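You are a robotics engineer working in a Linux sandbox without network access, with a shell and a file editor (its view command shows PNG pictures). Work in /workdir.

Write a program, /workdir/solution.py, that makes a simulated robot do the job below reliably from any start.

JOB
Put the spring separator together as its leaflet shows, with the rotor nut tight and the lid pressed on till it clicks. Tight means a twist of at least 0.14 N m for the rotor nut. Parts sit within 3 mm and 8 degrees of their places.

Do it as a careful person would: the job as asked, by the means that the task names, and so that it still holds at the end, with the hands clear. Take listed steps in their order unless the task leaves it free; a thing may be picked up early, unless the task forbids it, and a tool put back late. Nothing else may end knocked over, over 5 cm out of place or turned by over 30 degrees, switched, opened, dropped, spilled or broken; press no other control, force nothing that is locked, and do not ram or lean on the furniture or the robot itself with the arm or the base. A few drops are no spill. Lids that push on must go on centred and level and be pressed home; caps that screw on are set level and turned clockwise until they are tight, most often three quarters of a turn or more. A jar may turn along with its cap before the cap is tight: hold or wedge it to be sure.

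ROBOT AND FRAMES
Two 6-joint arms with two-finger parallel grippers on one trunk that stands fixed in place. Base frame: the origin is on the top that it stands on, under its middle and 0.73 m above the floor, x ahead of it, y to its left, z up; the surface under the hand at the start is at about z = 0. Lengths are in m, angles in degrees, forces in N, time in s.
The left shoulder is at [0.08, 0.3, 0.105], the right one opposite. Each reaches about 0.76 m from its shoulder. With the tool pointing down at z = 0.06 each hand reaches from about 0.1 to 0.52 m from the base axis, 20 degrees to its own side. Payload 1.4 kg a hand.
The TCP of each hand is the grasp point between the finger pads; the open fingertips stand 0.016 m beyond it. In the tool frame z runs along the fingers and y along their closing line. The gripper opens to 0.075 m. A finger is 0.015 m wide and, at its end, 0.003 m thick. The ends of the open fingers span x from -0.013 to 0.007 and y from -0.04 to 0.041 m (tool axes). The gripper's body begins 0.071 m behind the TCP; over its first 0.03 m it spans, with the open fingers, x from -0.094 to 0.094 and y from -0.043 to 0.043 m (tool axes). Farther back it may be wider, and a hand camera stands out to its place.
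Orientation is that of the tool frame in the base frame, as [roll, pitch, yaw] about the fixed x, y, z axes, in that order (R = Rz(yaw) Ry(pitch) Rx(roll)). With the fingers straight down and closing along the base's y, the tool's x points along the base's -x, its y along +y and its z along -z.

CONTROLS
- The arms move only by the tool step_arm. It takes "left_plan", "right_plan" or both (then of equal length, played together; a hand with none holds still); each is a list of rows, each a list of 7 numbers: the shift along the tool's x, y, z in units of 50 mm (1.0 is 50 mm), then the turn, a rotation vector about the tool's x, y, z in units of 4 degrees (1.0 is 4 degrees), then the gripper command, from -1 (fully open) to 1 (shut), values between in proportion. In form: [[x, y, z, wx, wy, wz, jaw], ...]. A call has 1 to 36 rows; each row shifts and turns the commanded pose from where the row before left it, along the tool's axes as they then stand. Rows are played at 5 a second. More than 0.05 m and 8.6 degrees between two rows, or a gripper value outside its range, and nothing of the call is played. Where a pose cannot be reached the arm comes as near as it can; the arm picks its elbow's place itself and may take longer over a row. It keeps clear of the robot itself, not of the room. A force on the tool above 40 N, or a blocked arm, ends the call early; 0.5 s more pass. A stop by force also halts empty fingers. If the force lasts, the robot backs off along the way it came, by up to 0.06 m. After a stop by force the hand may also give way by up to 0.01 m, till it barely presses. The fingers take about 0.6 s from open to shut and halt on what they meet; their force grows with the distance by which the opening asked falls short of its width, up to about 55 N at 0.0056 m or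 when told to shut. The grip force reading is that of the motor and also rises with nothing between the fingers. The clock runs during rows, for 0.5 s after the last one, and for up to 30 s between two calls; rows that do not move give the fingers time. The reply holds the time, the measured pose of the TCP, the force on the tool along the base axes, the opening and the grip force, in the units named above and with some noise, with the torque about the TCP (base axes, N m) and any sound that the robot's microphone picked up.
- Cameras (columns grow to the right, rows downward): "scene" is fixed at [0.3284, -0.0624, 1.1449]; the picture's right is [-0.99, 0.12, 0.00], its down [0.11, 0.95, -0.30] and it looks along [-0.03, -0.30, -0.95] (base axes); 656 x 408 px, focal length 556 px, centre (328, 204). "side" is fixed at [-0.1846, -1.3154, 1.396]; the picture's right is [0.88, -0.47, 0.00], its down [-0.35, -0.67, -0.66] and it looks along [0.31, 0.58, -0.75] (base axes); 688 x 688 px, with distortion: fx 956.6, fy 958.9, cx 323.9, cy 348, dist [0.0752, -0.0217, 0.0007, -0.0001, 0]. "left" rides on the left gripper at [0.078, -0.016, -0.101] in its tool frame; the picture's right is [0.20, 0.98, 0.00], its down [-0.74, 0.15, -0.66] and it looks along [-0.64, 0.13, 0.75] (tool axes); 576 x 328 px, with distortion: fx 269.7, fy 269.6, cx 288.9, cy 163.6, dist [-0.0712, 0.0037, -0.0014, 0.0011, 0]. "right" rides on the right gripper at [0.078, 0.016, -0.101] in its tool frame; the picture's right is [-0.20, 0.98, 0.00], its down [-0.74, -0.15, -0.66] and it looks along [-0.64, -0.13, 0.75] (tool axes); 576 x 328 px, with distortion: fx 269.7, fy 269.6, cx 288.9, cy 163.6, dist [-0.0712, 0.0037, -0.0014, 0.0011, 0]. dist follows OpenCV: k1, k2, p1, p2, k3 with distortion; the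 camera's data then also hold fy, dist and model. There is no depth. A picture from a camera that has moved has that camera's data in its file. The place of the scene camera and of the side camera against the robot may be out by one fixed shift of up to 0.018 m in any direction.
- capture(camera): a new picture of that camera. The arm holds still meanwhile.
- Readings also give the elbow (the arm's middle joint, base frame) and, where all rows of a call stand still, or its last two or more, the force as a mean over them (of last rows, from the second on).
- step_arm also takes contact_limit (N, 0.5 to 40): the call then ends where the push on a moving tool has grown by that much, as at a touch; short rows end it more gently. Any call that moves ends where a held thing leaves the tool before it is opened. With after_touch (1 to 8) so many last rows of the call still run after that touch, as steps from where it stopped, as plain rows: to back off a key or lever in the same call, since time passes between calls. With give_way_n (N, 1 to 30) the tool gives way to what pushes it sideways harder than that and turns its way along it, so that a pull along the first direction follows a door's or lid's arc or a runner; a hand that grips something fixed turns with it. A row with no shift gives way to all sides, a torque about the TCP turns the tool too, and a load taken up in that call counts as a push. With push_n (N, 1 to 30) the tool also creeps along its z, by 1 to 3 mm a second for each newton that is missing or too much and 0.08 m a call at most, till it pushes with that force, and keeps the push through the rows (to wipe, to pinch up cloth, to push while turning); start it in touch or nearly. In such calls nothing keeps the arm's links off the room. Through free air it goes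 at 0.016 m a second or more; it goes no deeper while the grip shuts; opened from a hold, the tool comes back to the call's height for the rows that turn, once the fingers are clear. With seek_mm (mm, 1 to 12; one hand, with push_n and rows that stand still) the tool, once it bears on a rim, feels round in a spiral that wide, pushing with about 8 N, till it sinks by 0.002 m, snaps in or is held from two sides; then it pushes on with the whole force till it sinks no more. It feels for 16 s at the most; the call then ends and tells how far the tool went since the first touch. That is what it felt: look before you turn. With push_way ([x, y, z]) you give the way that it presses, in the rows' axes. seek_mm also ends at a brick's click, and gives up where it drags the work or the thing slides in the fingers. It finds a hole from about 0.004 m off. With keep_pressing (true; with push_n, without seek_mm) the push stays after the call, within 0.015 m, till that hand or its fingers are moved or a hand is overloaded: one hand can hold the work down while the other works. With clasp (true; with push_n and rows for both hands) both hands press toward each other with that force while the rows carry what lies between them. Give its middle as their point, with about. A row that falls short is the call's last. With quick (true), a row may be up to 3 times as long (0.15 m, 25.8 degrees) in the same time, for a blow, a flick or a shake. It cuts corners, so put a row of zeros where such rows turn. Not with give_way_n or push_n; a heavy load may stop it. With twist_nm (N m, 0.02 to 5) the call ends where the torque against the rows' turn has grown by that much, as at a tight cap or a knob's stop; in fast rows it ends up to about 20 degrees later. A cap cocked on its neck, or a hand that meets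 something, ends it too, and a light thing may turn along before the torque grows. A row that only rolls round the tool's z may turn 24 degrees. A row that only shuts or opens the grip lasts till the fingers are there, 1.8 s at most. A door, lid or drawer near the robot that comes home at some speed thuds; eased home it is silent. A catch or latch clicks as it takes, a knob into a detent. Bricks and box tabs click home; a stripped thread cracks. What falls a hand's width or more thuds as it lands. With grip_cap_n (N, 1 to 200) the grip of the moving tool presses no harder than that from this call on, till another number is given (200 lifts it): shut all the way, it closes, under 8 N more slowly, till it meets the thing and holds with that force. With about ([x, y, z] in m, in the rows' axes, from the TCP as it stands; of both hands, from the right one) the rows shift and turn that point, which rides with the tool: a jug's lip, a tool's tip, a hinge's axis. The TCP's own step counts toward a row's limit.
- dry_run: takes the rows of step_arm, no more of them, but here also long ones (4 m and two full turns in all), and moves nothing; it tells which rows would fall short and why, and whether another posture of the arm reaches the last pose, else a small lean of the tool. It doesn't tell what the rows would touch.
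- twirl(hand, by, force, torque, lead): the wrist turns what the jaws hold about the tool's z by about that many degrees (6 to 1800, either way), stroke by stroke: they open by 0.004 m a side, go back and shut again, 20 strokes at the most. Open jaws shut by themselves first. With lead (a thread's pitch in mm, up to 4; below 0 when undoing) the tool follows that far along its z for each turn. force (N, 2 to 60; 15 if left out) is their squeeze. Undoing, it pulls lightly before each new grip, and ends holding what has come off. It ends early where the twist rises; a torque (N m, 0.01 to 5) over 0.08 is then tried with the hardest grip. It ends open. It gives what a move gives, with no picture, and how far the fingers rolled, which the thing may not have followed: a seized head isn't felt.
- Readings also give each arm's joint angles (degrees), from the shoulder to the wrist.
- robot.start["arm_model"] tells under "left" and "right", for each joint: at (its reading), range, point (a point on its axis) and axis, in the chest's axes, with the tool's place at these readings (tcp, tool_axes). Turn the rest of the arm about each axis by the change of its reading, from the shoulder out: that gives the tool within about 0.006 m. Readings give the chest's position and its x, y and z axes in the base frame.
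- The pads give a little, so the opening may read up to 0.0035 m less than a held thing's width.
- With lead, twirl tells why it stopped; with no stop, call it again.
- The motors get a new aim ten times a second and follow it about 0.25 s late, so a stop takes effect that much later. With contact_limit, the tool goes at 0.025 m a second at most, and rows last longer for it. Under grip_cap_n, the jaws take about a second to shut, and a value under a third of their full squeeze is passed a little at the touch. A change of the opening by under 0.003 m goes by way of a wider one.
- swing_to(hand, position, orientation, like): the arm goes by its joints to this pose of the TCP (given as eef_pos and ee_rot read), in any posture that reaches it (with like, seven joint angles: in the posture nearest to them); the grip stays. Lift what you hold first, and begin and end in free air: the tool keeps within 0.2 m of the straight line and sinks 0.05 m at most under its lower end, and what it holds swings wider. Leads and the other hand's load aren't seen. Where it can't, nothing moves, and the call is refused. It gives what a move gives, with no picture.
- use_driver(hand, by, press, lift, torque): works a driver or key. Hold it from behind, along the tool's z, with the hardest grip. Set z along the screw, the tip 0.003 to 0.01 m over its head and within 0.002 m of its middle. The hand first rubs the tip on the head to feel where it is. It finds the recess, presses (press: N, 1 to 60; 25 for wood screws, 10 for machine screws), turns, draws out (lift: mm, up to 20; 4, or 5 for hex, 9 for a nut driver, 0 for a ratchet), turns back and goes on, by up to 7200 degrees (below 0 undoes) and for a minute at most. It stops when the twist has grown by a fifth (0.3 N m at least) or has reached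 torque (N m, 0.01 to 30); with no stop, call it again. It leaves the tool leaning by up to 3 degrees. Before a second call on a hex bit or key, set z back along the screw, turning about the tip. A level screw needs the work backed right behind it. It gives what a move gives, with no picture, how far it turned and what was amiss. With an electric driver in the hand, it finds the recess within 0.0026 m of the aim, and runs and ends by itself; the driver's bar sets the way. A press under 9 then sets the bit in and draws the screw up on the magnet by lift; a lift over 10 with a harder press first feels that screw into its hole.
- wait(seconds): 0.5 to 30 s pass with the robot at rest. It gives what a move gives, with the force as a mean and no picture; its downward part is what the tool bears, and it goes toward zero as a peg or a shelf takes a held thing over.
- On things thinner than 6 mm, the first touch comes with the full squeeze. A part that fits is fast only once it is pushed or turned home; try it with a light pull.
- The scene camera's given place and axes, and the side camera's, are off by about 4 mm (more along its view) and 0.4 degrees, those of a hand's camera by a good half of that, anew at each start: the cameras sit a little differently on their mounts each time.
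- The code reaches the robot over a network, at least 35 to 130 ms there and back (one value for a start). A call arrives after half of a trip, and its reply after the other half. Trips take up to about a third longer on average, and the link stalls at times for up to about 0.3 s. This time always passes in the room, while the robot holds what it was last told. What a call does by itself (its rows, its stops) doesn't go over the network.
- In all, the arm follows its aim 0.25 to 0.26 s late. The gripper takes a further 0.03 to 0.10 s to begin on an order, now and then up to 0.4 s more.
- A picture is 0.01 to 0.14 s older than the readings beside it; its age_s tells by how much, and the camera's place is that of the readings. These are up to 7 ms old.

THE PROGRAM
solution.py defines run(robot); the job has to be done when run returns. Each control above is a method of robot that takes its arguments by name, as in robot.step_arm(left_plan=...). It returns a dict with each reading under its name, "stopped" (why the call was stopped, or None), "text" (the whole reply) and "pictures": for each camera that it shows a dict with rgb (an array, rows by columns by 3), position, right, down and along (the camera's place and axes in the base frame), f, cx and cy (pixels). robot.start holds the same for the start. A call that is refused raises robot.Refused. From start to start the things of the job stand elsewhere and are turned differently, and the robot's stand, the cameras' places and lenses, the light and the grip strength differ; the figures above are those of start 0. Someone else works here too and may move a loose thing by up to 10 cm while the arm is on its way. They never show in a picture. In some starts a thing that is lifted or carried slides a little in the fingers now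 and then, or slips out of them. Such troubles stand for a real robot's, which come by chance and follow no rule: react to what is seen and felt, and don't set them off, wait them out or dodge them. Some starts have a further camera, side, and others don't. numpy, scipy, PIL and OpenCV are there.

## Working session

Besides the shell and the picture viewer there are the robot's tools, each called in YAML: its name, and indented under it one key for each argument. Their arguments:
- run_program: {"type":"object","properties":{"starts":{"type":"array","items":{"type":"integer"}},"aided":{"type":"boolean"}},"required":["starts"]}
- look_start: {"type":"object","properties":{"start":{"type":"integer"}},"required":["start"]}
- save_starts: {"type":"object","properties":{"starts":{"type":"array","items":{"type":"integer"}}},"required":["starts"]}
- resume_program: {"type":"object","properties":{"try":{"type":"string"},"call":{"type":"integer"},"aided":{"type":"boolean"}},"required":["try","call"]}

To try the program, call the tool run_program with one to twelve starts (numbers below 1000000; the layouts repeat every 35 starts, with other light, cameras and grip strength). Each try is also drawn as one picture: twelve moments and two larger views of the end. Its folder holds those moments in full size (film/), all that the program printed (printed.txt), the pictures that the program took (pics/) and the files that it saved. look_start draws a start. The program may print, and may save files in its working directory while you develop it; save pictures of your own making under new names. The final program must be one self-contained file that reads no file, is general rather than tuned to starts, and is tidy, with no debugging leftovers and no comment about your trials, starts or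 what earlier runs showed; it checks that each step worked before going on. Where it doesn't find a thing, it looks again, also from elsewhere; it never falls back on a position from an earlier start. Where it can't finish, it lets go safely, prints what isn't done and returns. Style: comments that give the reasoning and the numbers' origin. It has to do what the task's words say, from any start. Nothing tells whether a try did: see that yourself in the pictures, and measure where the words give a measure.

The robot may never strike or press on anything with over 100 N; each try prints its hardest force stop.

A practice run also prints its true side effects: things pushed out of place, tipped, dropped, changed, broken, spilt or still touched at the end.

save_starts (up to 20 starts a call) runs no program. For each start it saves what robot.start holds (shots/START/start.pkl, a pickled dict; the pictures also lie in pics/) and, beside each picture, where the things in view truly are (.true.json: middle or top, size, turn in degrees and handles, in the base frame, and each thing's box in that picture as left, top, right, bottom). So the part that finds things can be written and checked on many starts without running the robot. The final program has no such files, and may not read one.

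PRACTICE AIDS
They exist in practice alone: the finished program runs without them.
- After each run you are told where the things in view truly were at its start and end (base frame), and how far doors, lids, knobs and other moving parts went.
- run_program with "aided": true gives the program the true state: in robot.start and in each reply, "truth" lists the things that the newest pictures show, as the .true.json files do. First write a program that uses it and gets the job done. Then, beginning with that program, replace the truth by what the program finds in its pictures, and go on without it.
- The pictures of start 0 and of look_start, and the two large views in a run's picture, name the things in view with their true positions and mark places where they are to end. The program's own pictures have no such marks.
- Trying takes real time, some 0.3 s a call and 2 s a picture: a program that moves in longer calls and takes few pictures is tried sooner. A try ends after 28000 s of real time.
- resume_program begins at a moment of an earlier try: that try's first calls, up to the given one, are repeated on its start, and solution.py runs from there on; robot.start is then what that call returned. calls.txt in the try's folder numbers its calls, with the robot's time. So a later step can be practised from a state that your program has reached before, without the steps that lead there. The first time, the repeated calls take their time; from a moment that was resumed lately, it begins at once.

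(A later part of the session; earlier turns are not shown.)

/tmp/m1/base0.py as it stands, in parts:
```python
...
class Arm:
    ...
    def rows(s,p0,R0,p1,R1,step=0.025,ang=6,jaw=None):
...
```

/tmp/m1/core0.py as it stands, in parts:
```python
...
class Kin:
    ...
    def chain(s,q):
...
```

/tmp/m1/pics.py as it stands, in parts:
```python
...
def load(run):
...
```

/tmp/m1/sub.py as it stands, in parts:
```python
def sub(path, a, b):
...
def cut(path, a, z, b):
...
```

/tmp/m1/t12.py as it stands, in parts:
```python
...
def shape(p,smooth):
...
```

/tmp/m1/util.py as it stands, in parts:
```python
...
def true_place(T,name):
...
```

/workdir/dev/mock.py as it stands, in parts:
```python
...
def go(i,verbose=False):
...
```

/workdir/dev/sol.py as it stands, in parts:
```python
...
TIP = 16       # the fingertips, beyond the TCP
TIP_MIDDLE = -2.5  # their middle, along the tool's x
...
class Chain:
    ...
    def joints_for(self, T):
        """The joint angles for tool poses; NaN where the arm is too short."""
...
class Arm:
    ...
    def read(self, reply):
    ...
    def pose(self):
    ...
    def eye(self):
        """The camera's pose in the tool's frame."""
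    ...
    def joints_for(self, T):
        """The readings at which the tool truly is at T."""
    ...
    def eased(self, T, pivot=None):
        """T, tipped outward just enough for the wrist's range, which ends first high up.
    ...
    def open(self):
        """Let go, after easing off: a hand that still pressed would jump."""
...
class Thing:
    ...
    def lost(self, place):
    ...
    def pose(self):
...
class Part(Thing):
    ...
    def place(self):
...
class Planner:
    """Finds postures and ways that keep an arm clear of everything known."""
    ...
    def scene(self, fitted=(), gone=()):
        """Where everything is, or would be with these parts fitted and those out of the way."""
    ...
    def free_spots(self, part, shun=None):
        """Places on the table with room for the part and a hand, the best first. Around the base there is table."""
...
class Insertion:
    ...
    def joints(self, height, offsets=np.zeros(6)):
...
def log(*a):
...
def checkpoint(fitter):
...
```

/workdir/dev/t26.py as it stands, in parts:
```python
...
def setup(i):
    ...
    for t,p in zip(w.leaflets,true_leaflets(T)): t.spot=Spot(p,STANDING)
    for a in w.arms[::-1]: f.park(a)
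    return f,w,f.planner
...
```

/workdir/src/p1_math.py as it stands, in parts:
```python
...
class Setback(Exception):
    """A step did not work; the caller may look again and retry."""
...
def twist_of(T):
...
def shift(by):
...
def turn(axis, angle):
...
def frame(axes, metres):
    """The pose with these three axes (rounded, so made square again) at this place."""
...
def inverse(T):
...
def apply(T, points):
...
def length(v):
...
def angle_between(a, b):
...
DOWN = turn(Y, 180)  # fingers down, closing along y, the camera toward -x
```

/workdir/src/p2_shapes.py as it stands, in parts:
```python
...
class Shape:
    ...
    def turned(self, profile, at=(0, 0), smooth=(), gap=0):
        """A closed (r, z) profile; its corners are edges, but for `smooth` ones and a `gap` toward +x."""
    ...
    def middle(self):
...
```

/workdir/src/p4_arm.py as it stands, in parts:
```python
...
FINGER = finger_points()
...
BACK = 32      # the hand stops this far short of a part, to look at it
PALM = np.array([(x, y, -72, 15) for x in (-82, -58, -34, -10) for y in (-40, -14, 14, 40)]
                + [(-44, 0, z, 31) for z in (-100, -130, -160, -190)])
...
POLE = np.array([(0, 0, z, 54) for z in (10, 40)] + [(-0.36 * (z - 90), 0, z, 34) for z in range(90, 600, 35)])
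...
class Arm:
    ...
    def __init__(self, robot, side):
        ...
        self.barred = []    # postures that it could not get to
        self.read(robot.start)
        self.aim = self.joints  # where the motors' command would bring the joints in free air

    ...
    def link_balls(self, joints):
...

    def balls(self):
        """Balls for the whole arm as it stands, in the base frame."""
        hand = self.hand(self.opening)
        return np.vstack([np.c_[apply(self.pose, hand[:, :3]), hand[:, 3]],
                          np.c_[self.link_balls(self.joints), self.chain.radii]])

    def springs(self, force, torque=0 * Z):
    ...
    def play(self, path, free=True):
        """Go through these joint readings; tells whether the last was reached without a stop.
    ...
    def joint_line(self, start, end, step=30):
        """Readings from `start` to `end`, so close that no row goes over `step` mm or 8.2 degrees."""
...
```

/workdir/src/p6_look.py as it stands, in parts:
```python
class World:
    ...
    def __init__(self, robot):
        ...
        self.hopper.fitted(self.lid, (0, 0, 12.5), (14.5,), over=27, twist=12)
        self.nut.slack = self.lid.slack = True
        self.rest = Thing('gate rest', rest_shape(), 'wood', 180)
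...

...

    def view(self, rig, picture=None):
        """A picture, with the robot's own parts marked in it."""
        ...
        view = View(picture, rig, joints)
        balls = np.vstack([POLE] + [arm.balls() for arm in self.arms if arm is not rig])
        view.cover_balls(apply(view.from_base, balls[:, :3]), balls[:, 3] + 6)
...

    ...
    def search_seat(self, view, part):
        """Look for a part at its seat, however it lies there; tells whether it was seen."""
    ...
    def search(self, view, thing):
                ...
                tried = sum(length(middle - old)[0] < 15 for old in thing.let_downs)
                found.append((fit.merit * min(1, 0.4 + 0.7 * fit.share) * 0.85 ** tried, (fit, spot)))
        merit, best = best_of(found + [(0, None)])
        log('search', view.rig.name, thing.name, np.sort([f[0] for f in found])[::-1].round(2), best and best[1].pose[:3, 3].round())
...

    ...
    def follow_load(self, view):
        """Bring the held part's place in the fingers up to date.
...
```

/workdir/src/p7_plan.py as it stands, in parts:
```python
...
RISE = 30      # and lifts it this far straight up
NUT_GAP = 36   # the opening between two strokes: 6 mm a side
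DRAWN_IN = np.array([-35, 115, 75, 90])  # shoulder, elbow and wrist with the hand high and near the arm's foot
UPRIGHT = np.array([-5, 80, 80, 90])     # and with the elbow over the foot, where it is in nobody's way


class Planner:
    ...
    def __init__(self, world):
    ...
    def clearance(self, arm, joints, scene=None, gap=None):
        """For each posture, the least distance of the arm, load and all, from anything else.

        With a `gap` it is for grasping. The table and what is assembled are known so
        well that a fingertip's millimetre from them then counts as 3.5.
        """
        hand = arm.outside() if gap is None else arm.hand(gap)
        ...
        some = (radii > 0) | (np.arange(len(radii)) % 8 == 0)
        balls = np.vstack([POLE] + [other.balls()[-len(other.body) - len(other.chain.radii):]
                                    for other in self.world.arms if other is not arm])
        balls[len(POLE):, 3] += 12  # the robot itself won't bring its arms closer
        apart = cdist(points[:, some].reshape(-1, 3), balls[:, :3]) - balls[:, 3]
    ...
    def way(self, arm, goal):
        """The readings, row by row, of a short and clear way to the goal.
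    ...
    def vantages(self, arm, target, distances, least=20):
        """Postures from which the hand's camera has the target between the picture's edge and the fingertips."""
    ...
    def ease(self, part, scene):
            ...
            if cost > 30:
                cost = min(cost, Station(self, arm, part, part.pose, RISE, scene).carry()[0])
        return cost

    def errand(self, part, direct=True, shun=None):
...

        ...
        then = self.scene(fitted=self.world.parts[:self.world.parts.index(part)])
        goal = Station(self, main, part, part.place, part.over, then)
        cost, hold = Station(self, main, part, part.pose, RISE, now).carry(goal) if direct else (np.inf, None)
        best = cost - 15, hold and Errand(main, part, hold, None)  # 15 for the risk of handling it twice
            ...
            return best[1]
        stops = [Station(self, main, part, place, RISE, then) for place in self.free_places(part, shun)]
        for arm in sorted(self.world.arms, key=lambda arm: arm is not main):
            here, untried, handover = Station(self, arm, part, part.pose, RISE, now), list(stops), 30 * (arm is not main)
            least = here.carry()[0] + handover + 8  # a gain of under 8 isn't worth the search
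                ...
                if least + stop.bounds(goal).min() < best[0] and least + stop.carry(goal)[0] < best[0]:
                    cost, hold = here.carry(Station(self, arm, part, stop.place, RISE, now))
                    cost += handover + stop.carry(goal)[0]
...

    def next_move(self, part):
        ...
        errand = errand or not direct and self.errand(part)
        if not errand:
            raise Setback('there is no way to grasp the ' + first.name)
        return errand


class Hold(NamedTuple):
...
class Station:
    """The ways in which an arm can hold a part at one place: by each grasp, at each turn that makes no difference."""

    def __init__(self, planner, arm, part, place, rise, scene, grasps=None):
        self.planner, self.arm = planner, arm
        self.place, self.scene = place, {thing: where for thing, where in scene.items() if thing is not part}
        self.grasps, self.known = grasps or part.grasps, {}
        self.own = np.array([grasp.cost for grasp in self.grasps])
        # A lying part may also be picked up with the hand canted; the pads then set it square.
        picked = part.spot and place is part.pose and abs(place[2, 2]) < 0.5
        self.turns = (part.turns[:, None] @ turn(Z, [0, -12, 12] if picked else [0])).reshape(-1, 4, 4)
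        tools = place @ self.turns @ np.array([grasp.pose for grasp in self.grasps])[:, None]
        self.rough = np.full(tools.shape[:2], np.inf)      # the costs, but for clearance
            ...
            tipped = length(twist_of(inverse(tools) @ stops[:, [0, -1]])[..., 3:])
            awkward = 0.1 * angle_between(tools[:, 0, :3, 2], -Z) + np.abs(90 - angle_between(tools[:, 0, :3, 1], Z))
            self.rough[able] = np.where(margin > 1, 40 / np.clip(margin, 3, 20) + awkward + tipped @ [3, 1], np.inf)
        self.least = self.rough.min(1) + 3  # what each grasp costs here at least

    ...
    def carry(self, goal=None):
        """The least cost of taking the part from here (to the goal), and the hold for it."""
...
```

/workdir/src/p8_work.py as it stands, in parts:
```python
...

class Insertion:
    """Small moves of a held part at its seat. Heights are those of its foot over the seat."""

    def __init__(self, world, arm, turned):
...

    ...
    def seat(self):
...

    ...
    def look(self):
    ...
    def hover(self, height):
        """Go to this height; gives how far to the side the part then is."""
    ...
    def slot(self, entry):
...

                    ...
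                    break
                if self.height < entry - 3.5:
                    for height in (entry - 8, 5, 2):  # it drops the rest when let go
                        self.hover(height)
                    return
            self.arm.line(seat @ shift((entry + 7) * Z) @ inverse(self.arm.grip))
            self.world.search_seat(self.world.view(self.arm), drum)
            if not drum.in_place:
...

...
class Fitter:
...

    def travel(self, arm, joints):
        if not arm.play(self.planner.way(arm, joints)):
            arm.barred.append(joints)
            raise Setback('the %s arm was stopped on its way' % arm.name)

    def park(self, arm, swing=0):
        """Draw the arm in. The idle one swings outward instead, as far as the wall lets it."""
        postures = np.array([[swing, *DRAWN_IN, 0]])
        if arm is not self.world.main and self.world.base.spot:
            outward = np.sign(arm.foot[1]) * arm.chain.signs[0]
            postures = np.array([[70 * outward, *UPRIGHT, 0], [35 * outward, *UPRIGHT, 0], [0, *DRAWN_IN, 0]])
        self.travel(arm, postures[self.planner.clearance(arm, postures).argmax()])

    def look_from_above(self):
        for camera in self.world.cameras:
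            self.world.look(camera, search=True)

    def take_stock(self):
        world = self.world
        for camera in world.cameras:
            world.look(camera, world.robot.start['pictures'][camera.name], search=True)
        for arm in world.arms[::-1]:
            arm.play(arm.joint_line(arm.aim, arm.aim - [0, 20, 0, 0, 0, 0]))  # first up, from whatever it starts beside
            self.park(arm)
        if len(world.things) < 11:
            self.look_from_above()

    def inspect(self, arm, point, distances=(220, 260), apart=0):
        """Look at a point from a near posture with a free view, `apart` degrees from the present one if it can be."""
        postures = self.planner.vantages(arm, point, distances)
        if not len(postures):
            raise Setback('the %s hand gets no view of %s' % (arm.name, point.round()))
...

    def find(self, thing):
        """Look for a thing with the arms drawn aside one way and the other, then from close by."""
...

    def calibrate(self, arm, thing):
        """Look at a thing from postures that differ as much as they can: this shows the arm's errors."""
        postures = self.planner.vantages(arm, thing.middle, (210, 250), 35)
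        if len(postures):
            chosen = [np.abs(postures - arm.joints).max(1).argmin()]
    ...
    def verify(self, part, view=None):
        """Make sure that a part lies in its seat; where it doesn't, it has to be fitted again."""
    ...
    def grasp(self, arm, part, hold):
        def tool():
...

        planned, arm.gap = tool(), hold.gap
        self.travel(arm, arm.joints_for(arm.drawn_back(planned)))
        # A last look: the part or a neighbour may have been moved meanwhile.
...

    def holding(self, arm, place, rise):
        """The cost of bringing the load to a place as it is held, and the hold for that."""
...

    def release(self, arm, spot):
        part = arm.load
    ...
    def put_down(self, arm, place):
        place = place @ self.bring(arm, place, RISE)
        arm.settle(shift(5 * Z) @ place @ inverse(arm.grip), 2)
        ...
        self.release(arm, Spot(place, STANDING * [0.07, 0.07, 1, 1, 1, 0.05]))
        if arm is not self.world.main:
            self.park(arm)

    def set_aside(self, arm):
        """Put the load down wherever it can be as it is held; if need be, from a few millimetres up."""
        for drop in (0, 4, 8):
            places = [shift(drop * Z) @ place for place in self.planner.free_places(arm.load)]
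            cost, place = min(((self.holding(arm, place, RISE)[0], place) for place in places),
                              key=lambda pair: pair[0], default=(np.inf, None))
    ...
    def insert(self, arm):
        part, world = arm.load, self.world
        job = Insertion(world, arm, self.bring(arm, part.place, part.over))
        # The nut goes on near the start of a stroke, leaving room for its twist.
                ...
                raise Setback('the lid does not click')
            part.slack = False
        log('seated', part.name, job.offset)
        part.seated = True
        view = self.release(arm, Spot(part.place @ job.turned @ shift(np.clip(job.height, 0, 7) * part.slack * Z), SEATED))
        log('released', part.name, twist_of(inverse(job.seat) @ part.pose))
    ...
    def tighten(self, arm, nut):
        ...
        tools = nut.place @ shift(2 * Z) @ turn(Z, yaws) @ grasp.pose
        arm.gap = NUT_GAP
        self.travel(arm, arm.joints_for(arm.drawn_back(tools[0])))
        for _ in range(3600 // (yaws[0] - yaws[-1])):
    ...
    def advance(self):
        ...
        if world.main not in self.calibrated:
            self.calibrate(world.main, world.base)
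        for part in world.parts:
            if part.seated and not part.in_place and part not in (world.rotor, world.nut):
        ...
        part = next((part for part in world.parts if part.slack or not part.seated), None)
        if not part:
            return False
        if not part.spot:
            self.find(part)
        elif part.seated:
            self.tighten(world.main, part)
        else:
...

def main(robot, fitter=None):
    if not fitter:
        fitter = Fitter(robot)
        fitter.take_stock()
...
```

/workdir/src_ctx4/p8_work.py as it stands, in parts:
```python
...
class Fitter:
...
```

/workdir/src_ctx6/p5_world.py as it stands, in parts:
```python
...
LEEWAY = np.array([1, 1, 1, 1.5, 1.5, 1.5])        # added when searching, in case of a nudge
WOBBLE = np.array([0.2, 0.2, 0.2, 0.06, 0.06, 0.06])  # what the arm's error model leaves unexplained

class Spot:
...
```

```bash
cd /workdir/dev; export OMP_NUM_THREADS=1 OPENBLAS_NUM_THREADS=1; cat > t31.py <<'E'
from t26 import *
f,w,P=setup(18); g=w.gate; a=w.main; then=P.scene(fitted=w.parts[:4],gone=w.parts[4:])
for lean in (49,53,57):
  G=shift(29.3*Z)@turn(Y,-lean)@DOWN@shift([-TIP_MIDDLE,0,0.5-TIP])
  for up in (2,18,30):
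    s='%d up %d: '%(lean,up)
    for tip in (0,4,8):
      for yaw in (-3,0,3):
        J=a.joints_for(shift(up*Z)@g.place@turn(Z,yaw)@turn(X,tip)@G); s+='(%d,%d) %.0f/%.0f  '%(tip,yaw,J[3],J[5])
    print(s)
  T=g.place@G; print('  eased',[a.joints_for(a.eased(U,p))[[3,5]].round().tolist() for U,p in ((T,TIP*Z),(T@shift(-32*Z),TIP*Z),(shift(30*Z)@T,inverse(G)[:3,3]))])
for s in range(35): print(s,true_place(true_things(s),'base')[:2,3].round().astype(int),end='; ')
E
timeout 500 python3 t31.py | grep -v "^$" | sed 's/  */ /g'| cut -c1-600
```

```text
49 up 2: (0,-3) 89/112 (0,0) 86/108 (0,3) 83/104 (4,-3) 86/113 (4,0) 83/109 (4,3) 80/104 (8,-3) 83/114 (8,0) 79/110 (8,3) 76/105 
49 up 18: (0,-3) 93/112 (0,0) 90/108 (0,3) 87/104 (4,-3) 90/113 (4,0) 87/109 (4,3) 83/104 (8,-3) 86/114 (8,0) 83/110 (8,3) 80/105 
49 up 30: (0,-3) 96/112 (0,0) 93/108 (0,3) 90/104 (4,-3) 92/113 (4,0) 89/109 (4,3) 86/104 (8,-3) 89/114 (8,0) 86/110 (8,3) 82/105 
 eased [[86.0, 108.0], [88.0, 118.0], [87.0, 111.0]]
53 up 2: (0,-3) 92/116 (0,0) 89/112 (0,3) 85/108 (4,-3) 89/118 (4,0) 86/113 (4,3) 82/109 (8,-3) 86/119 (8,0) 82/115 (8,3) 79/110 
53 up 18: (0,-3) 96/116 (0,0) 92/112 (0,3) 89/108 (4,-3) 93/118 (4,0) 89/113 (4,3) 86/109 (8,-3) 90/119 (8,0) 86/115 (8,3) 82/110 
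53 up 30: (0,-3) 98/116 (0,0) 95/112 (0,3) 92/108 (4,-3) 95/118 (4,0) 92/113 (4,3) 88/109 (8,-3) 92/119 (8,0) 89/115 (8,3) 85/110 
 eased [[86.0, 113.0], [91.0, 124.0], [89.0, 118.0]]
57 up 2: (0,-3) 95/121 (0,0) 92/117 (0,3) 88/113 (4,-3) 92/123 (4,0) 89/119 (4,3) 85/114 (8,-3) 90/125 (8,0) 86/120 (8,3) 82/115 
57 up 18: (0,-3) 99/121 (0,0) 95/117 (0,3) 92/113 (4,-3) 96/123 (4,0) 92/119 (4,3) 89/114 (8,-3) 93/125 (8,0) 89/120 (8,3) 85/115 
57 up 30: (0,-3) 101/121 (0,0) 98/117 (0,3) 94/113 (4,-3) 99/123 (4,0) 95/119 (4,3) 91/114 (8,-3) 96/125 (8,0) 92/120 (8,3) 88/115 
 eased [[87.0, 121.0], [95.0, 130.0], [93.0, 124.0]]
0 [ 348 -382]; 1 [348 -82]; 2 [348 -82]; 3 [298 -32]; 4 [348 -82]; 5 [298 -32]; 6 [348 -82]; 7 [ 348 -382]; 8 [298 -32]; 9 [298 -32]; 10 [298 -32]; 11 [298 -82]; 12 [298 -32]; 13 [348 -82]; 14 [298 -32]; 15 [348 -82]; 16 [348 -32]; 17 [298 -32]; 18 [ 348 -282]; 19 [ 348 -132]; 20 [ 348 -182]; 21 [348 -32]; 22 [ 298 -132]; 23 [348 -82]; 24 [ 348 -132]; 25 [ 348 -182]; 26 [348 -82]; 27 [348 -32]; 28 [298 -32]; 29 [ 348 -182]; 30 [348 -82]; 31 [298 -32]; 32 [348 -32]; 33 [ 348 -182]; 34 [298 -32]; 
```

```bash
cd /workdir/dev; export OMP_NUM_THREADS=1 OPENBLAS_NUM_THREADS=1; python3 - <<'E'
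from sub import *
sub('p7_plan.py','''    def __init__(self, planner, arm, part, place, rise, scene, grasps=None):
        self.planner, self.arm = planner, arm
        self.place, self.scene = place, {thing: where for thing, where in scene.items() if thing is not part}
''','''    def __init__(self, planner, arm, part, scene, stop=None, grasps=None):
        """`stop` is where the part lies or is to be set down; None stands for its seat."""
        place, rise, slants = (part.place, part.over, part.slants) if stop is None else (stop, RISE, SQUARE)
        if part.spot and stop is part.pose and abs(stop[2, 2]) < 0.5:
            slants = turn(Z, [0, -12, 12])  # a lying part may be picked up with the hand canted; the pads set it square
        self.planner, self.arm = planner, arm
        self.place, self.scene = place, {thing: where for thing, where in scene.items() if thing is not part}
''')
cut('p7_plan.py','        # A lying part may also be picked up','        tools = place @ self.turns','''        self.turns = (part.turns[:, None] @ slants).reshape(-1, 4, 4)
''')
sub('p7_plan.py','''+ np.abs(90 - angle_between(tools[:, 0, :3, 1], Z))
''','''+ 0.3 * np.abs(90 - angle_between(tools[:, 0, :3, 1], Z))
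''')
sub('p7_plan.py','''        self.least = self.rough''','''        self.rough += np.tile(3 * length(twist_of(slants)[:, 3:]), len(part.turns))
        self.least = self.rough''')
s=open('../src/p7_plan.py').read()
s=s.replace('Station(self, arm, part, part.pose, RISE, scene)','Station(self, arm, part, scene, part.pose)').replace('Station(self, main, part, part.place, part.over, then)','Station(self, main, part, then)').replace('Station(self, main, part, part.pose, RISE, now)','Station(self, main, part, now, part.pose)').replace('Station(self, main, part, place, RISE, then)','Station(self, main, part, then, place)').replace('Station(self, arm, part, part.pose, RISE, now)','Station(self, arm, part, now, part.pose)').replace('Station(self, arm, part, stop.place, RISE, now)','Station(self, arm, part, now, stop.place)')
open('../src/p7_plan.py','w').write(s)
sub('p5_world.py','''WOBBLE =''','''SQUARE = np.eye(4)[None]
WOBBLE =''')
sub('p5_world.py','''    slack = False ''','''    slants = SQUARE  # how it may stand to its seat as it goes in
    slack = False ''')
sub('p6_look.py','''        self.nut.slack =''','''        # The slot is 1.4 mm wider than the blade, which lets its first 5 mm in at a slant.
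        self.gate.slants = shift(16 * Z) @ turn(Y, [0, -4, 4, -8, 8, -12, 12]) @ shift(-16 * Z)
        self.nut.slack =''')
cut('p8_work.py','    def holding(self','    def release(','''    def holding(self, arm, stop=None):
        """The cost of bringing the load, as it is held, to a stop or its seat; and the hold for that."""
        grasp = Grasp(inverse(arm.grip), arm.opening, 0)
        return Station(self.planner, arm, arm.load, self.planner.scene(), stop, [grasp]).carry()

    def bring(self, arm, stop=None):
        """Carry the load to just over a stop or its seat; gives the turn of it that suits the arm best there."""
        for _ in range(3):
            hold = self.holding(arm, stop)[1]
            if not hold:
                break
            arm.gap = hold.gap
            over = shift(arm.load.over * Z) @ arm.load.place if stop is None else shift(RISE * Z) @ stop
            self.travel(arm, arm.joints_for(arm.eased(over @ hold.turned @ hold.grasp.pose)))
            self.world.follow_load(self.world.look(arm))
            slid = twist_of(arm.grip @ hold.grasp.pose)
            if length(slid[:3]) < 3 and length(slid[3:]) < 4:
                return hold.turned
        raise Setback('the %s cannot be put there as it is held' % arm.load.name)

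''')
sub('p8_work.py','self.bring(arm, place, RISE)','self.bring(arm, place)')
sub('p8_work.py','self.holding(arm, place, RISE)[0]','self.holding(arm, place)[0]')
sub('p8_work.py','self.bring(arm, part.place, part.over)','self.bring(arm)')
sub('p8_work.py','''                if self.height < entry - 3.5:
                    for height in (entry - 8, 5, 2):  # it drops the rest when let go
                        self.hover(height)
                    return
''','''                if self.height < entry - 3.5:
                    # It drops the rest when let go; a slanted blade would jam if pushed any deeper.
                    for height in (entry - 8, 5, 2) if self.turned[2, 2] > 0.995 else (entry - 5.5,):
                        self.hover(height)
                    return
''')
sub('p8_work.py','Spot(part.place @ job.turned @ shift(np.clip','Spot(part.place @ shift(np.clip')
E
./build.sh; grep -n "Station(" ../src/*.py | cut -c1-140; cat > runmock.sh <<'E'
#!/bin/bash
export OMP_NUM_THREADS=1 OPENBLAS_NUM_THREADS=1; cd /workdir/dev
echo "$@" | tr ' ' '\n' | xargs -P 2 -I{} sh -c 'timeout 400 python3 mock.py {} > /tmp/mock_{}.txt 2>&1'
for i in "$@"; do grep -v "not done: \[\]" /tmp/mock_$i.txt | uniq -c | sed 's/^ *1 //; s/tighten //; s/0000*[0-9]*//g' | cut -c1-170; done
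E
chmod +x runmock.sh; ./runmock.sh 18 11 14 29
```

```text
../src/p7_plan.py:167:                cost = min(cost, Station(self, arm, part, scene, part.pose).carry()[0])
../src/p7_plan.py:177:        goal = Station(self, main, part, then)
../src/p7_plan.py:178:        cost, hold = Station(self, main, part, now, part.pose).carry(goal) if direct else (np.inf, None)
../src/p7_plan.py:182:        stops = [Station(self, main, part, then, place) for place in self.free_places(part, shun)]
../src/p7_plan.py:184:            here, untried, handover = Station(self, arm, part, now, part.pose), list(stops), 30 * (arm is not main)
../src/p7_plan.py:190:                    cost, hold = here.carry(Station(self, arm, part, now, stop.place))
../src/p8_work.py:300:        return Station(self.planner, arm, arm.load, self.planner.scene(), stop, [grasp]).carry()
18 calls 274 t 419.0 cpu 20 | chugat> catcup rotsea rotnut drusea chugat lidsea hopsea | ['216 -32 -0.9914448613738104']
      8 there is no way to grasp the chute gate
not done: ['chute gate', 'lid', 'hopper']
11 calls 224 t 359.0 cpu 262 | hop[14> catcup rotsea rotnut chugatL> drusea | ['248 16 -1.0']
14 calls 264 t 399.0 cpu 9 | catcup rotsea rotnut drusea chugat lidsea hopsea | ['256 16 -1.0']
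29 calls 276 t 426.0 cpu 31 | catcup rotsea rotnut drusea chugat> chugat lidsea hopsea | ['232 -8 -1.0']
```

```bash
cd /workdir/dev; export OMP_NUM_THREADS=1 OPENBLAS_NUM_THREADS=1; cat > t32.py <<'E'
from mock import *
t0=time.time()
def lg(*a):
    s=' '.join(map(str,a))
    if s.startswith(('ERRAND','errand','SETBACK')): print('%.0f'%(time.time()-t0),s[:130],flush=True)
sol.log=lg
nm=Planner.next_move
def spy(P,part):
    try: return nm(P,part)
    except Setback:
        w=P.world; g=part; now=P.scene(); print(g.pose[:3].round(2))
        print([(t.name,t.middle.round()) for t in w.parts])
        for a in w.arms: print(a.name,a.joints.round(),Station(P,a,g,now,g.pose).carry()[0],a.barred)
        print('goal',Station(P,w.main,g,now).carry()[0],P.free_spots(g)); raise SystemExit
Planner.next_move=spy
go(int(sys.argv[1]))
E
timeout 300 python3 t32.py 11 | sed 's/array//g; s/  */ /g'
```

```text
6 errand hopper 25
6 ERRAND right hopper [140. 20. 0.] w 56 gap 72 down 1.00 t 28
11 ERRAND right catch cup seat w 55 gap 71 down 1.00 t 50
16 ERRAND right rotor seat w 20 gap 36 down 0.99 t 73
21 ERRAND right rotor nut seat w 24.2 gap 40.2 down 1.00 t 100
41 errand chute gate 104
41 ERRAND left chute gate [249.25 76.02 5.8 ] w 21.6 gap 37.6 down 0.99 t 4
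64 errand chute gate inf
68 ERRAND right drum seat w 24 gap 40 down 0.92 t 311
86 errand chute gate inf
[[ -0.05 0. 1. 222.53]
 [ 0. 1. 0. -120. ]
 [ -1. 0. -0.05 7.97]]
[('catch cup', ([ 298., -180., 33.])), ('rotor', ([298., -82., 86.])), ('rotor nut', ([298., -82., 106.])), ('drum', ([ 298., -114., 101.])), ('chute gate', ([ 241., -120., 7.])), ('lid', ([ 96., -143., 13.])), ('hopper', ([140., 20., 23.]))]
right [ 26. -4. 105. 70. 71. -62.] inf []
left [ 80. 4. 111. 38. 116. 107.] 37.097515331892325 []
goal 9.069818262565514 [([ 400., -300., 0.]), ([240., 60., 0.]), ([ 320., -340., 0.]), ([320., 60., 0.]), ([ 420., -220., 0.])]
```

```bash
cd /workdir/dev; export OMP_NUM_THREADS=1 OPENBLAS_NUM_THREADS=1; python3 - <<'E'
from sub import *
sub('p4_arm.py','''    def balls(self):
        """Balls for the whole arm as it stands, in the base frame."""
        hand = self.hand(self.opening)
        return np.vstack([np.c_[apply(self.pose, hand[:, :3]), hand[:, 3]],
                          np.c_[self.link_balls(self.joints), self.chain.radii]])
''','''    def balls(self, joints):
        """Balls for the whole arm in one posture, in the base frame."""
        hand = self.hand(self.opening)
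        return np.vstack([np.c_[apply(self.tool(joints), hand[:, :3]), hand[:, 3]],
                          np.c_[self.link_balls(joints), self.chain.radii]])
''')
sub('p4_arm.py','''        self.read(robot.start)
''','''        self.home = np.r_[0, DRAWN_IN, 0]  # where it waits while the other works
        self.read(robot.start)
''')
sub('p7_plan.py','''DRAWN_IN = np.array([-35, 115, 75, 90])  # shoulder, elbow and wrist with the hand high and near the arm's foot
UPRIGHT = np.array([-5, 80, 80, 90])     # and with the elbow over the foot, where it is in nobody's way
''','')
sub('p4_arm.py','''PALM = np''','''DRAWN_IN = np.array([-35, 115, 75, 90])  # shoulder, elbow and wrist with the hand high and near the arm's foot
UPRIGHT = np.array([-5, 80, 80, 90])     # and with the elbow over the foot, where it is in nobody's way
PALM = np''')
sub('p6_look.py','[arm.balls() for arm','[arm.balls(arm.joints) for arm')
sub('p6_look.py','''    def view(self, rig''','''    def other(self, arm):
        return self.arms[arm is self.arms[0]]

    def view(self, rig''')
sub('p7_plan.py','''        balls = np.vstack([POLE] + [other.balls()[-len(other.body) - len(other.chain.radii):]
                                    for other in self.world.arms if other is not arm])
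''','''        other = self.world.other(arm)
        balls = np.vstack([POLE, other.balls(other.joints if gap is None else other.home)[2 * len(FINGER):]])
''')
sub('p7_plan.py','''        With a `gap` it is for grasping. The table and what is assembled are known so
        well that a fingertip's millimetre from them then counts as 3.5.
''','''        With a `gap` it is for grasping, once the other arm is home. The table and what is
        assembled are known so well that a fingertip's millimetre from them then counts as 3.5.
''')
cut('p8_work.py','    def travel(self','    def look_from_above','''    def travel(self, arm, joints):
        if not arm.play(self.planner.way(arm, joints)):
            arm.barred.append(joints)
            raise Setback('the %s arm was stopped on its way' % arm.name)

    def park(self, arm):
        if np.abs(arm.joints - arm.home).max() > 5:
            self.travel(arm, arm.home)

    def choose_homes(self):
        """Each arm waits swung outward, as far as the wall lets it."""
        for arm in self.world.arms:
            outward = np.sign(arm.foot[1]) * arm.chain.signs[0]
            homes = np.array([[70 * outward, *UPRIGHT, 0], [35 * outward, *UPRIGHT, 0], [0, *DRAWN_IN, 0]])
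            arm.home = homes[self.planner.clearance(arm, homes).argmax()]

''')
cut('p8_work.py','    def take_stock','    def inspect','''    def take_stock(self):
        world = self.world
        for camera in world.cameras:
            world.look(camera, world.robot.start['pictures'][camera.name], search=True)
        for arm in world.arms:
            arm.play(arm.joint_line(arm.aim, arm.aim - [0, 20, 0, 0, 0, 0]))  # up, from whatever it starts beside

''')
sub('p8_work.py','''        postures = self.planner.vantages(arm, point, distances)
''','''        self.park(self.world.other(arm))
        postures = self.planner.vantages(arm, point, distances)
''')
sub('p8_work.py','''        postures = self.planner.vantages(arm, thing.middle, (210, 250), 35)
''','''        self.park(self.world.other(arm))
        postures = self.planner.vantages(arm, thing.middle, (210, 250), 35)
''')
sub('p8_work.py','''        planned, arm.gap = tool(), hold.gap
''','''        self.park(self.world.other(arm))
        planned, arm.gap = tool(), hold.gap
''')
sub('p8_work.py','''        arm.gap = NUT_GAP
''','''        self.park(self.world.other(arm))
        arm.gap = NUT_GAP
''')
sub('p8_work.py','''        if arm is not self.world.main:
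            self.park(arm)

    def set_aside''','''
    def set_aside''')
cut('p8_work.py','    def find(self','    def calibrate','''    def overlook(self, swing=None):
        """Look from above, with the arms at home or the main one drawn in and swung elsewhere."""
        world = self.world
        self.park(world.other(world.main))
        self.park(world.main) if swing is None else self.travel(world.main, np.r_[swing, DRAWN_IN, 0])
        for camera in world.cameras:
            world.look(camera, search=True)

    def find(self, thing):
        """Look for a thing from above, with the arm aside one way and another; then at its seat; then all over."""
        world = self.world
        for swing in (None, 0, 50):
            self.overlook(swing)
            if not thing.spot and not swing and thing in world.parts and thing.carrier.seated and thing.let_downs:
                if world.search_seat(self.inspect(world.main, apply(thing.place, thing.shape.middle[None])[0]), thing):
                    thing.seated = thing is world.nut or thing.in_place and not thing.slack
            if thing.spot:
                return
        points = [np.array([x, y, 20.0]) for x in (200, 380) for y in range(-550, 200, 150)]
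        for point in thing.let_downs[-1:] + points:
            arm = min(world.arms, key=lambda arm: length(arm.foot - point))
            self.park(world.other(arm))
            if len(self.planner.vantages(arm, point * [1, 1, 0], (280, 340))):
                self.inspect(arm, point * [1, 1, 0], (280, 340))
            if thing.spot:
                return
        raise Setback('the %s is nowhere to be seen' % thing.name)

''')
cut('p8_work.py','    def look_from_above','    def take_stock','')
sub('p8_work.py','''            self.calibrate(world.main, world.base)
''','''            self.choose_homes()
            if len(world.things) < 11:
                self.overlook()
            self.calibrate(world.main, world.base)
''')
E
sed -i 's/        for a in w.arms\[::-1\]: f.park(a)/        for a in w.arms: a.play(a.joint_line(a.aim, a.aim - [0, 20, 0, 0, 0, 0]))/' mock.py; sed -i 's/    for a in w.arms\[::-1\]: f.park(a)/    f.choose_homes(); [f.park(a) for a in w.arms[::-1]]/' t26.py
./build.sh; ./runmock.sh 11 15 7 10 28 0
```

```text
11 calls 291 t 478.0 cpu 72 | hop[14> catcup rotsea rotnut drusea chugatL> chugatL> chugat chugat lidsea hopsea | ['248 16 -1.0']
15 calls 309 t 503.0 cpu 37 | catcup rotsea rotnutL> rotnutL> rotnut rotnut dru[> drusea chugat> chugat lidsea hopsea | ['248 8 -1.0']
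7 calls 266 t 415.0 cpu 9 | catcup rotsea rotnut drusea chugat lidsea hopsea | ['200 -48 -0.9914448613738104']
10 calls 287 t 460.0 cpu 33 | catcup rotsea rotnut dru[17> drusea chugat> chugat lidsea hopsea | ['256 16 -1.0']
28 calls 265 t 400.0 cpu 14 | catcup rotsea rotnut drusea chugat lidsea hopsea | ['256 16 -1.0']
0 calls 278 t 428.0 cpu 21 | catcup rotsea rotnut chugat> drusea chugat lidsea hopsea | ['200 -48 -0.9914448613738104']
```

```bash
cd /workdir/dev; export OMP_NUM_THREADS=1 OPENBLAS_NUM_THREADS=1; cat > slips.py <<'E'
import pickle,glob,sys,numpy as np
for run in sorted(glob.glob('/workdir/runs/%s_start*'%sys.argv[1])):
    try: start,calls=pickle.load(open(run+'/rec.pkl','rb'))
    except Exception: continue
    z0=None; prev=None; n0=0
    for i,c in enumerate(calls):
        if not isinstance(c[2],dict) or c[0]!='step_arm': continue
        side='left' if 'left_plan' in c[1] else 'right'; r=c[2]; p=1000*np.array(r[side+'_eef_pos']); rows=c[1][side+'_plan']
        if rows[-1][6]==1 and prev is not None and prev[1][-1][6]!=1: z0,t0,w0,n0=p,r['t'],r[side+'_opening'],i
        if 'left the tool' in str(r['stopped']) and z0 is not None: print(run[14:],i,'w %.0f'%(1000*w0),'calls since',i-n0,'dt %.1f'%(r['t']-t0),'from',(prev[0]-z0).round(),'to',(p-z0).round(),r['stopped'][11:17],'of',len(rows),r.get('heard',''))
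        prev=p,rows
E
python3 slips.py '0[12]*'
```

```text
017_start12 185 w 24 calls since 22 dt 40.3 from [ 5. -8.  3.] to [ 20. -57.  29.] row 9  of 27 
017_start12 219 w 24 calls since 22 dt 41.2 from [ 5. -6.  5.] to [ 28. -48.  27.] row 10 of 26 
017_start2 294 w 24 calls since 25 dt 56.8 from [5. 1. 9.] to [-36.  64.   9.] row 12 of 18 
017_start2 331 w 24 calls since 21 dt 38.4 from [ 7. -0.  5.] to [-53.  87.  16.] row 14 of 19 
017_start5 143 w 23 calls since 3 dt 4.5 from [-1. -0. 25.] to [-85. 122. 150.] row 10 of 12 
019_start12 105 w 24 calls since 2 dt 2.3 from [ 1.  1. 24.] to [ 1.  1. 24.] row 1  of 1 
019_start2 184 w 24 calls since 1 dt 3.7 from [0. 0. 0.] to [12. 11. -1.] row 15 of 26 
019_start2 216 w 24 calls since 1 dt 3.4 from [0. 0. 0.] to [14. 12. -0.] row 14 of 26 
019_start2 238 w 24 calls since 1 dt 5.0 from [0. 0. 0.] to [16. -4. -1.] row 20 of 26 
019_start2 302 w 24 calls since 1 dt 3.6 from [0. 0. 0.] to [11. 11. -0.] row 15 of 26 
019_start4 196 w 24 calls since 1 dt 5.3 from [0. 0. 0.] to [17. -4. -4.] row 24 of 31 
019_start4 290 w 24 calls since 1 dt 4.0 from [0. 0. 0.] to [ 4. 18. -1.] row 13 of 31 
020_start12 176 w 24 calls since 1 dt 3.9 from [0. 0. 0.] to [ 9. 15. -3.] row 17 of 28 
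020_start12 192 w 24 calls since 1 dt 4.4 from [0. 0. 0.] to [10. 15. -3.] row 17 of 28 
020_start12 206 w 24 calls since 1 dt 5.0 from [0. 0. 0.] to [14. 15. -5.] row 17 of 28 
020_start2 221 w 24 calls since 1 dt 3.9 from [0. 0. 0.] to [15. 12. -0.] row 15 of 24 
020_start2 389 w 24 calls since 1 dt 4.5 from [0. 0. 0.] to [13.  2. -1.] row 19 of 24 
020_start4 190 w 24 calls since 3 dt 4.4 from [-1. -2. 24.] to [-84. -54. 110.] row 8  of 16 
021_start4 191 w 24 calls since 2 dt 4.0 from [0. 0. 0.] to [ 8. 19.  0.] row 15 of 29 
023_start3 278 w 24 calls since 2 dt 2.4 from [ 2. -0. 32.] to [ 0. -1. 26.] row 1  of 1 
023_start8 117 w 23 calls since 3 dt 4.2 from [-0. -0. 27.] to [ 48. -33. 133.] row 7  of 10 
```

```bash
cd /workdir/dev; export OMP_NUM_THREADS=1 OPENBLAS_NUM_THREADS=1; python3 - <<'E'
from sub import *
sub('p8_work.py','''        if not part:
            return False
''','''        if not part:
            view = self.inspect(world.main, world.drum.middle)  # a last look at all that shows from outside
            for part in (world.cup, world.drum, world.gate, world.lid, world.hopper):
                self.verify(part, view)
            return False
''')
cut('p8_work.py','\n\ndef main(robot',None,'''
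    def leave(self):
        """Put down what is still held, take the hands away, and tell what isn't done."""
        world = self.world
        for arm in 2 * sorted(world.arms, key=lambda arm: not arm.load):  # one may be in the other's way at first
            arm.barred.clear()
            try:
                if arm.load:
                    self.set_aside(arm)
                self.park(arm)
            except (Setback, world.robot.Refused) as setback:
                print('Setback:', setback)
        wanting = [part.name for part in world.parts if part.slack or not part.seated]
        print('Not fitted: ' + ', '.join(wanting) if wanting else 'The separator is put together.')


def main(robot, fitter=None):
    if not fitter:
        fitter = Fitter(robot)
        fitter.take_stock()
    setbacks = 0
    for _ in range(STEPS):
        checkpoint(fitter)
        try:
            if setbacks == PATIENCE or not fitter.advance():
                break
        except (Setback, robot.Refused) as setback:
            log('SETBACK', setback)
            print('Setback:', setback)
            setbacks += 1
    fitter.leave()
''')
sub('p8_work.py','''

class Insertion:''','''STEPS, PATIENCE = 90, 16  # the job takes about 20 steps; after so many steps or setbacks it is given up


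class Insertion:''')
sub('p8_work.py','for drop in (0, 4, 8):','for drop in (0, 4, 8, 25):')
sub('p8_work.py','if need be, from a few millimetres up','if need be, from a little way up')
sub('p7_plan.py','''        if not errand:
            raise Setback(''','''        if not errand:
            first.lost(first.pose)  # perhaps it was seen wrongly
            for arm in self.world.arms:
                arm.barred.clear()
            raise Setback(''')
sub('p6_look.py','''                found.append((fit.merit * min(1, 0.4 + 0.7 * fit.share) * 0.85 ** tried, (fit, spot)))
''','''                if thing in self.parts and self.base.spot and middle[0, 1] > self.base.pose[1, 3] + 340:
                    tried += 2  # the other kit's parts lie there, and some look alike from afar
                found.append((fit.merit * min(1, 0.4 + 0.7 * fit.share) * 0.85 ** tried, (fit, spot)))
''')
E
sed -i 's/grep -v "not done: \\\[\\\]"/grep -v "is put together"/' runmock.sh
./build.sh; ./runmock.sh 1 2
```

```text
1 calls 266 t 400.0 cpu 10 | catcup rotsea rotnut drusea chugat lidsea hopsea | ['248 8 -1.0']
2 calls 289 t 444.0 cpu 28 | catcup rotsea rotnut dru[15> drusea chugat> chugat lidsea hopsea | ['248 8 -1.0']
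```

```bash
cd /workdir && ls && ls dev src && wc -l src/*.py solution.py && cat dev/build.sh && cat dev/lg.sh
```

```text
dev
pics
runs
shots
solution.py
src
src_ctx4
src_ctx5
src_ctx6
start0
dev:
Cs5.pkl
ba.py
ba5.pkl
ba5b.pkl
base0.py
build.sh
calls.py
core0.py
exp1.py
exp2.py
exp3.py
exp4.py
exp5.py
grip0.py
grip1.py
held.py
hues.pkl
kerr.py
kin.py
lag.py
lay.py
lg.sh
m.png
m2.png
mock.py
model1.py
mont.py
ov.py
pics.py
replay.py
resume.sh
runmock.sh
sc0.png
sc1.png
sc2.png
show.py
slips.py
sol.py
sub.py
t1.py
t10.py
t11.py
t12.py
t13.py
t14.py
t15.py
t16.py
t17.py
t18.py
t2.py
t20.py
t21.py
t22.py
t23.py
t24.py
t25.py
t26.py
t27.py
t28.py
t29.py
t3.py
t30.py
t31.py
t32.py
t4.pkl
t4.py
t4b.py
t5.py
t6.py
t7.py
t8.py
t9.py
util.py
vis0.py
zoom.py

src:
p1_math.py
p2_shapes.py
p3_view.py
p4_arm.py
p5_world.py
p6_look.py
p7_plan.py
p8_work.py
p9_debug.py
    91 src/p1_math.py
   199 src/p2_shapes.py
   271 src/p3_view.py
   325 src/p4_arm.py
   187 src/p5_world.py
   192 src/p6_look.py
   303 src/p7_plan.py
   478 src/p8_work.py
    90 src/p9_debug.py
  2136 solution.py
  4272 total
#!/bin/bash
cd /workdir; cat src/p[0-9]*.py $1 > dev/sol.py; cp dev/sol.py solution.py
#!/bin/bash
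# lg.sh RUN START from-pattern lines width exclude
grep -v "^way\|^CKPT\|^\[${6:+\\|$6}" /workdir/runs/$(printf %03d $1)_start$2/log.txt | sed -n "/$3/,\$p" | head -${4:-40} | sed 's/  */ /g; s/np.float64//g; s/array//g; s/; the commanded pose.*open/ open/; s/\[ /[/g; s/ \]/]/g' | cut -c1-${5:-170}
```

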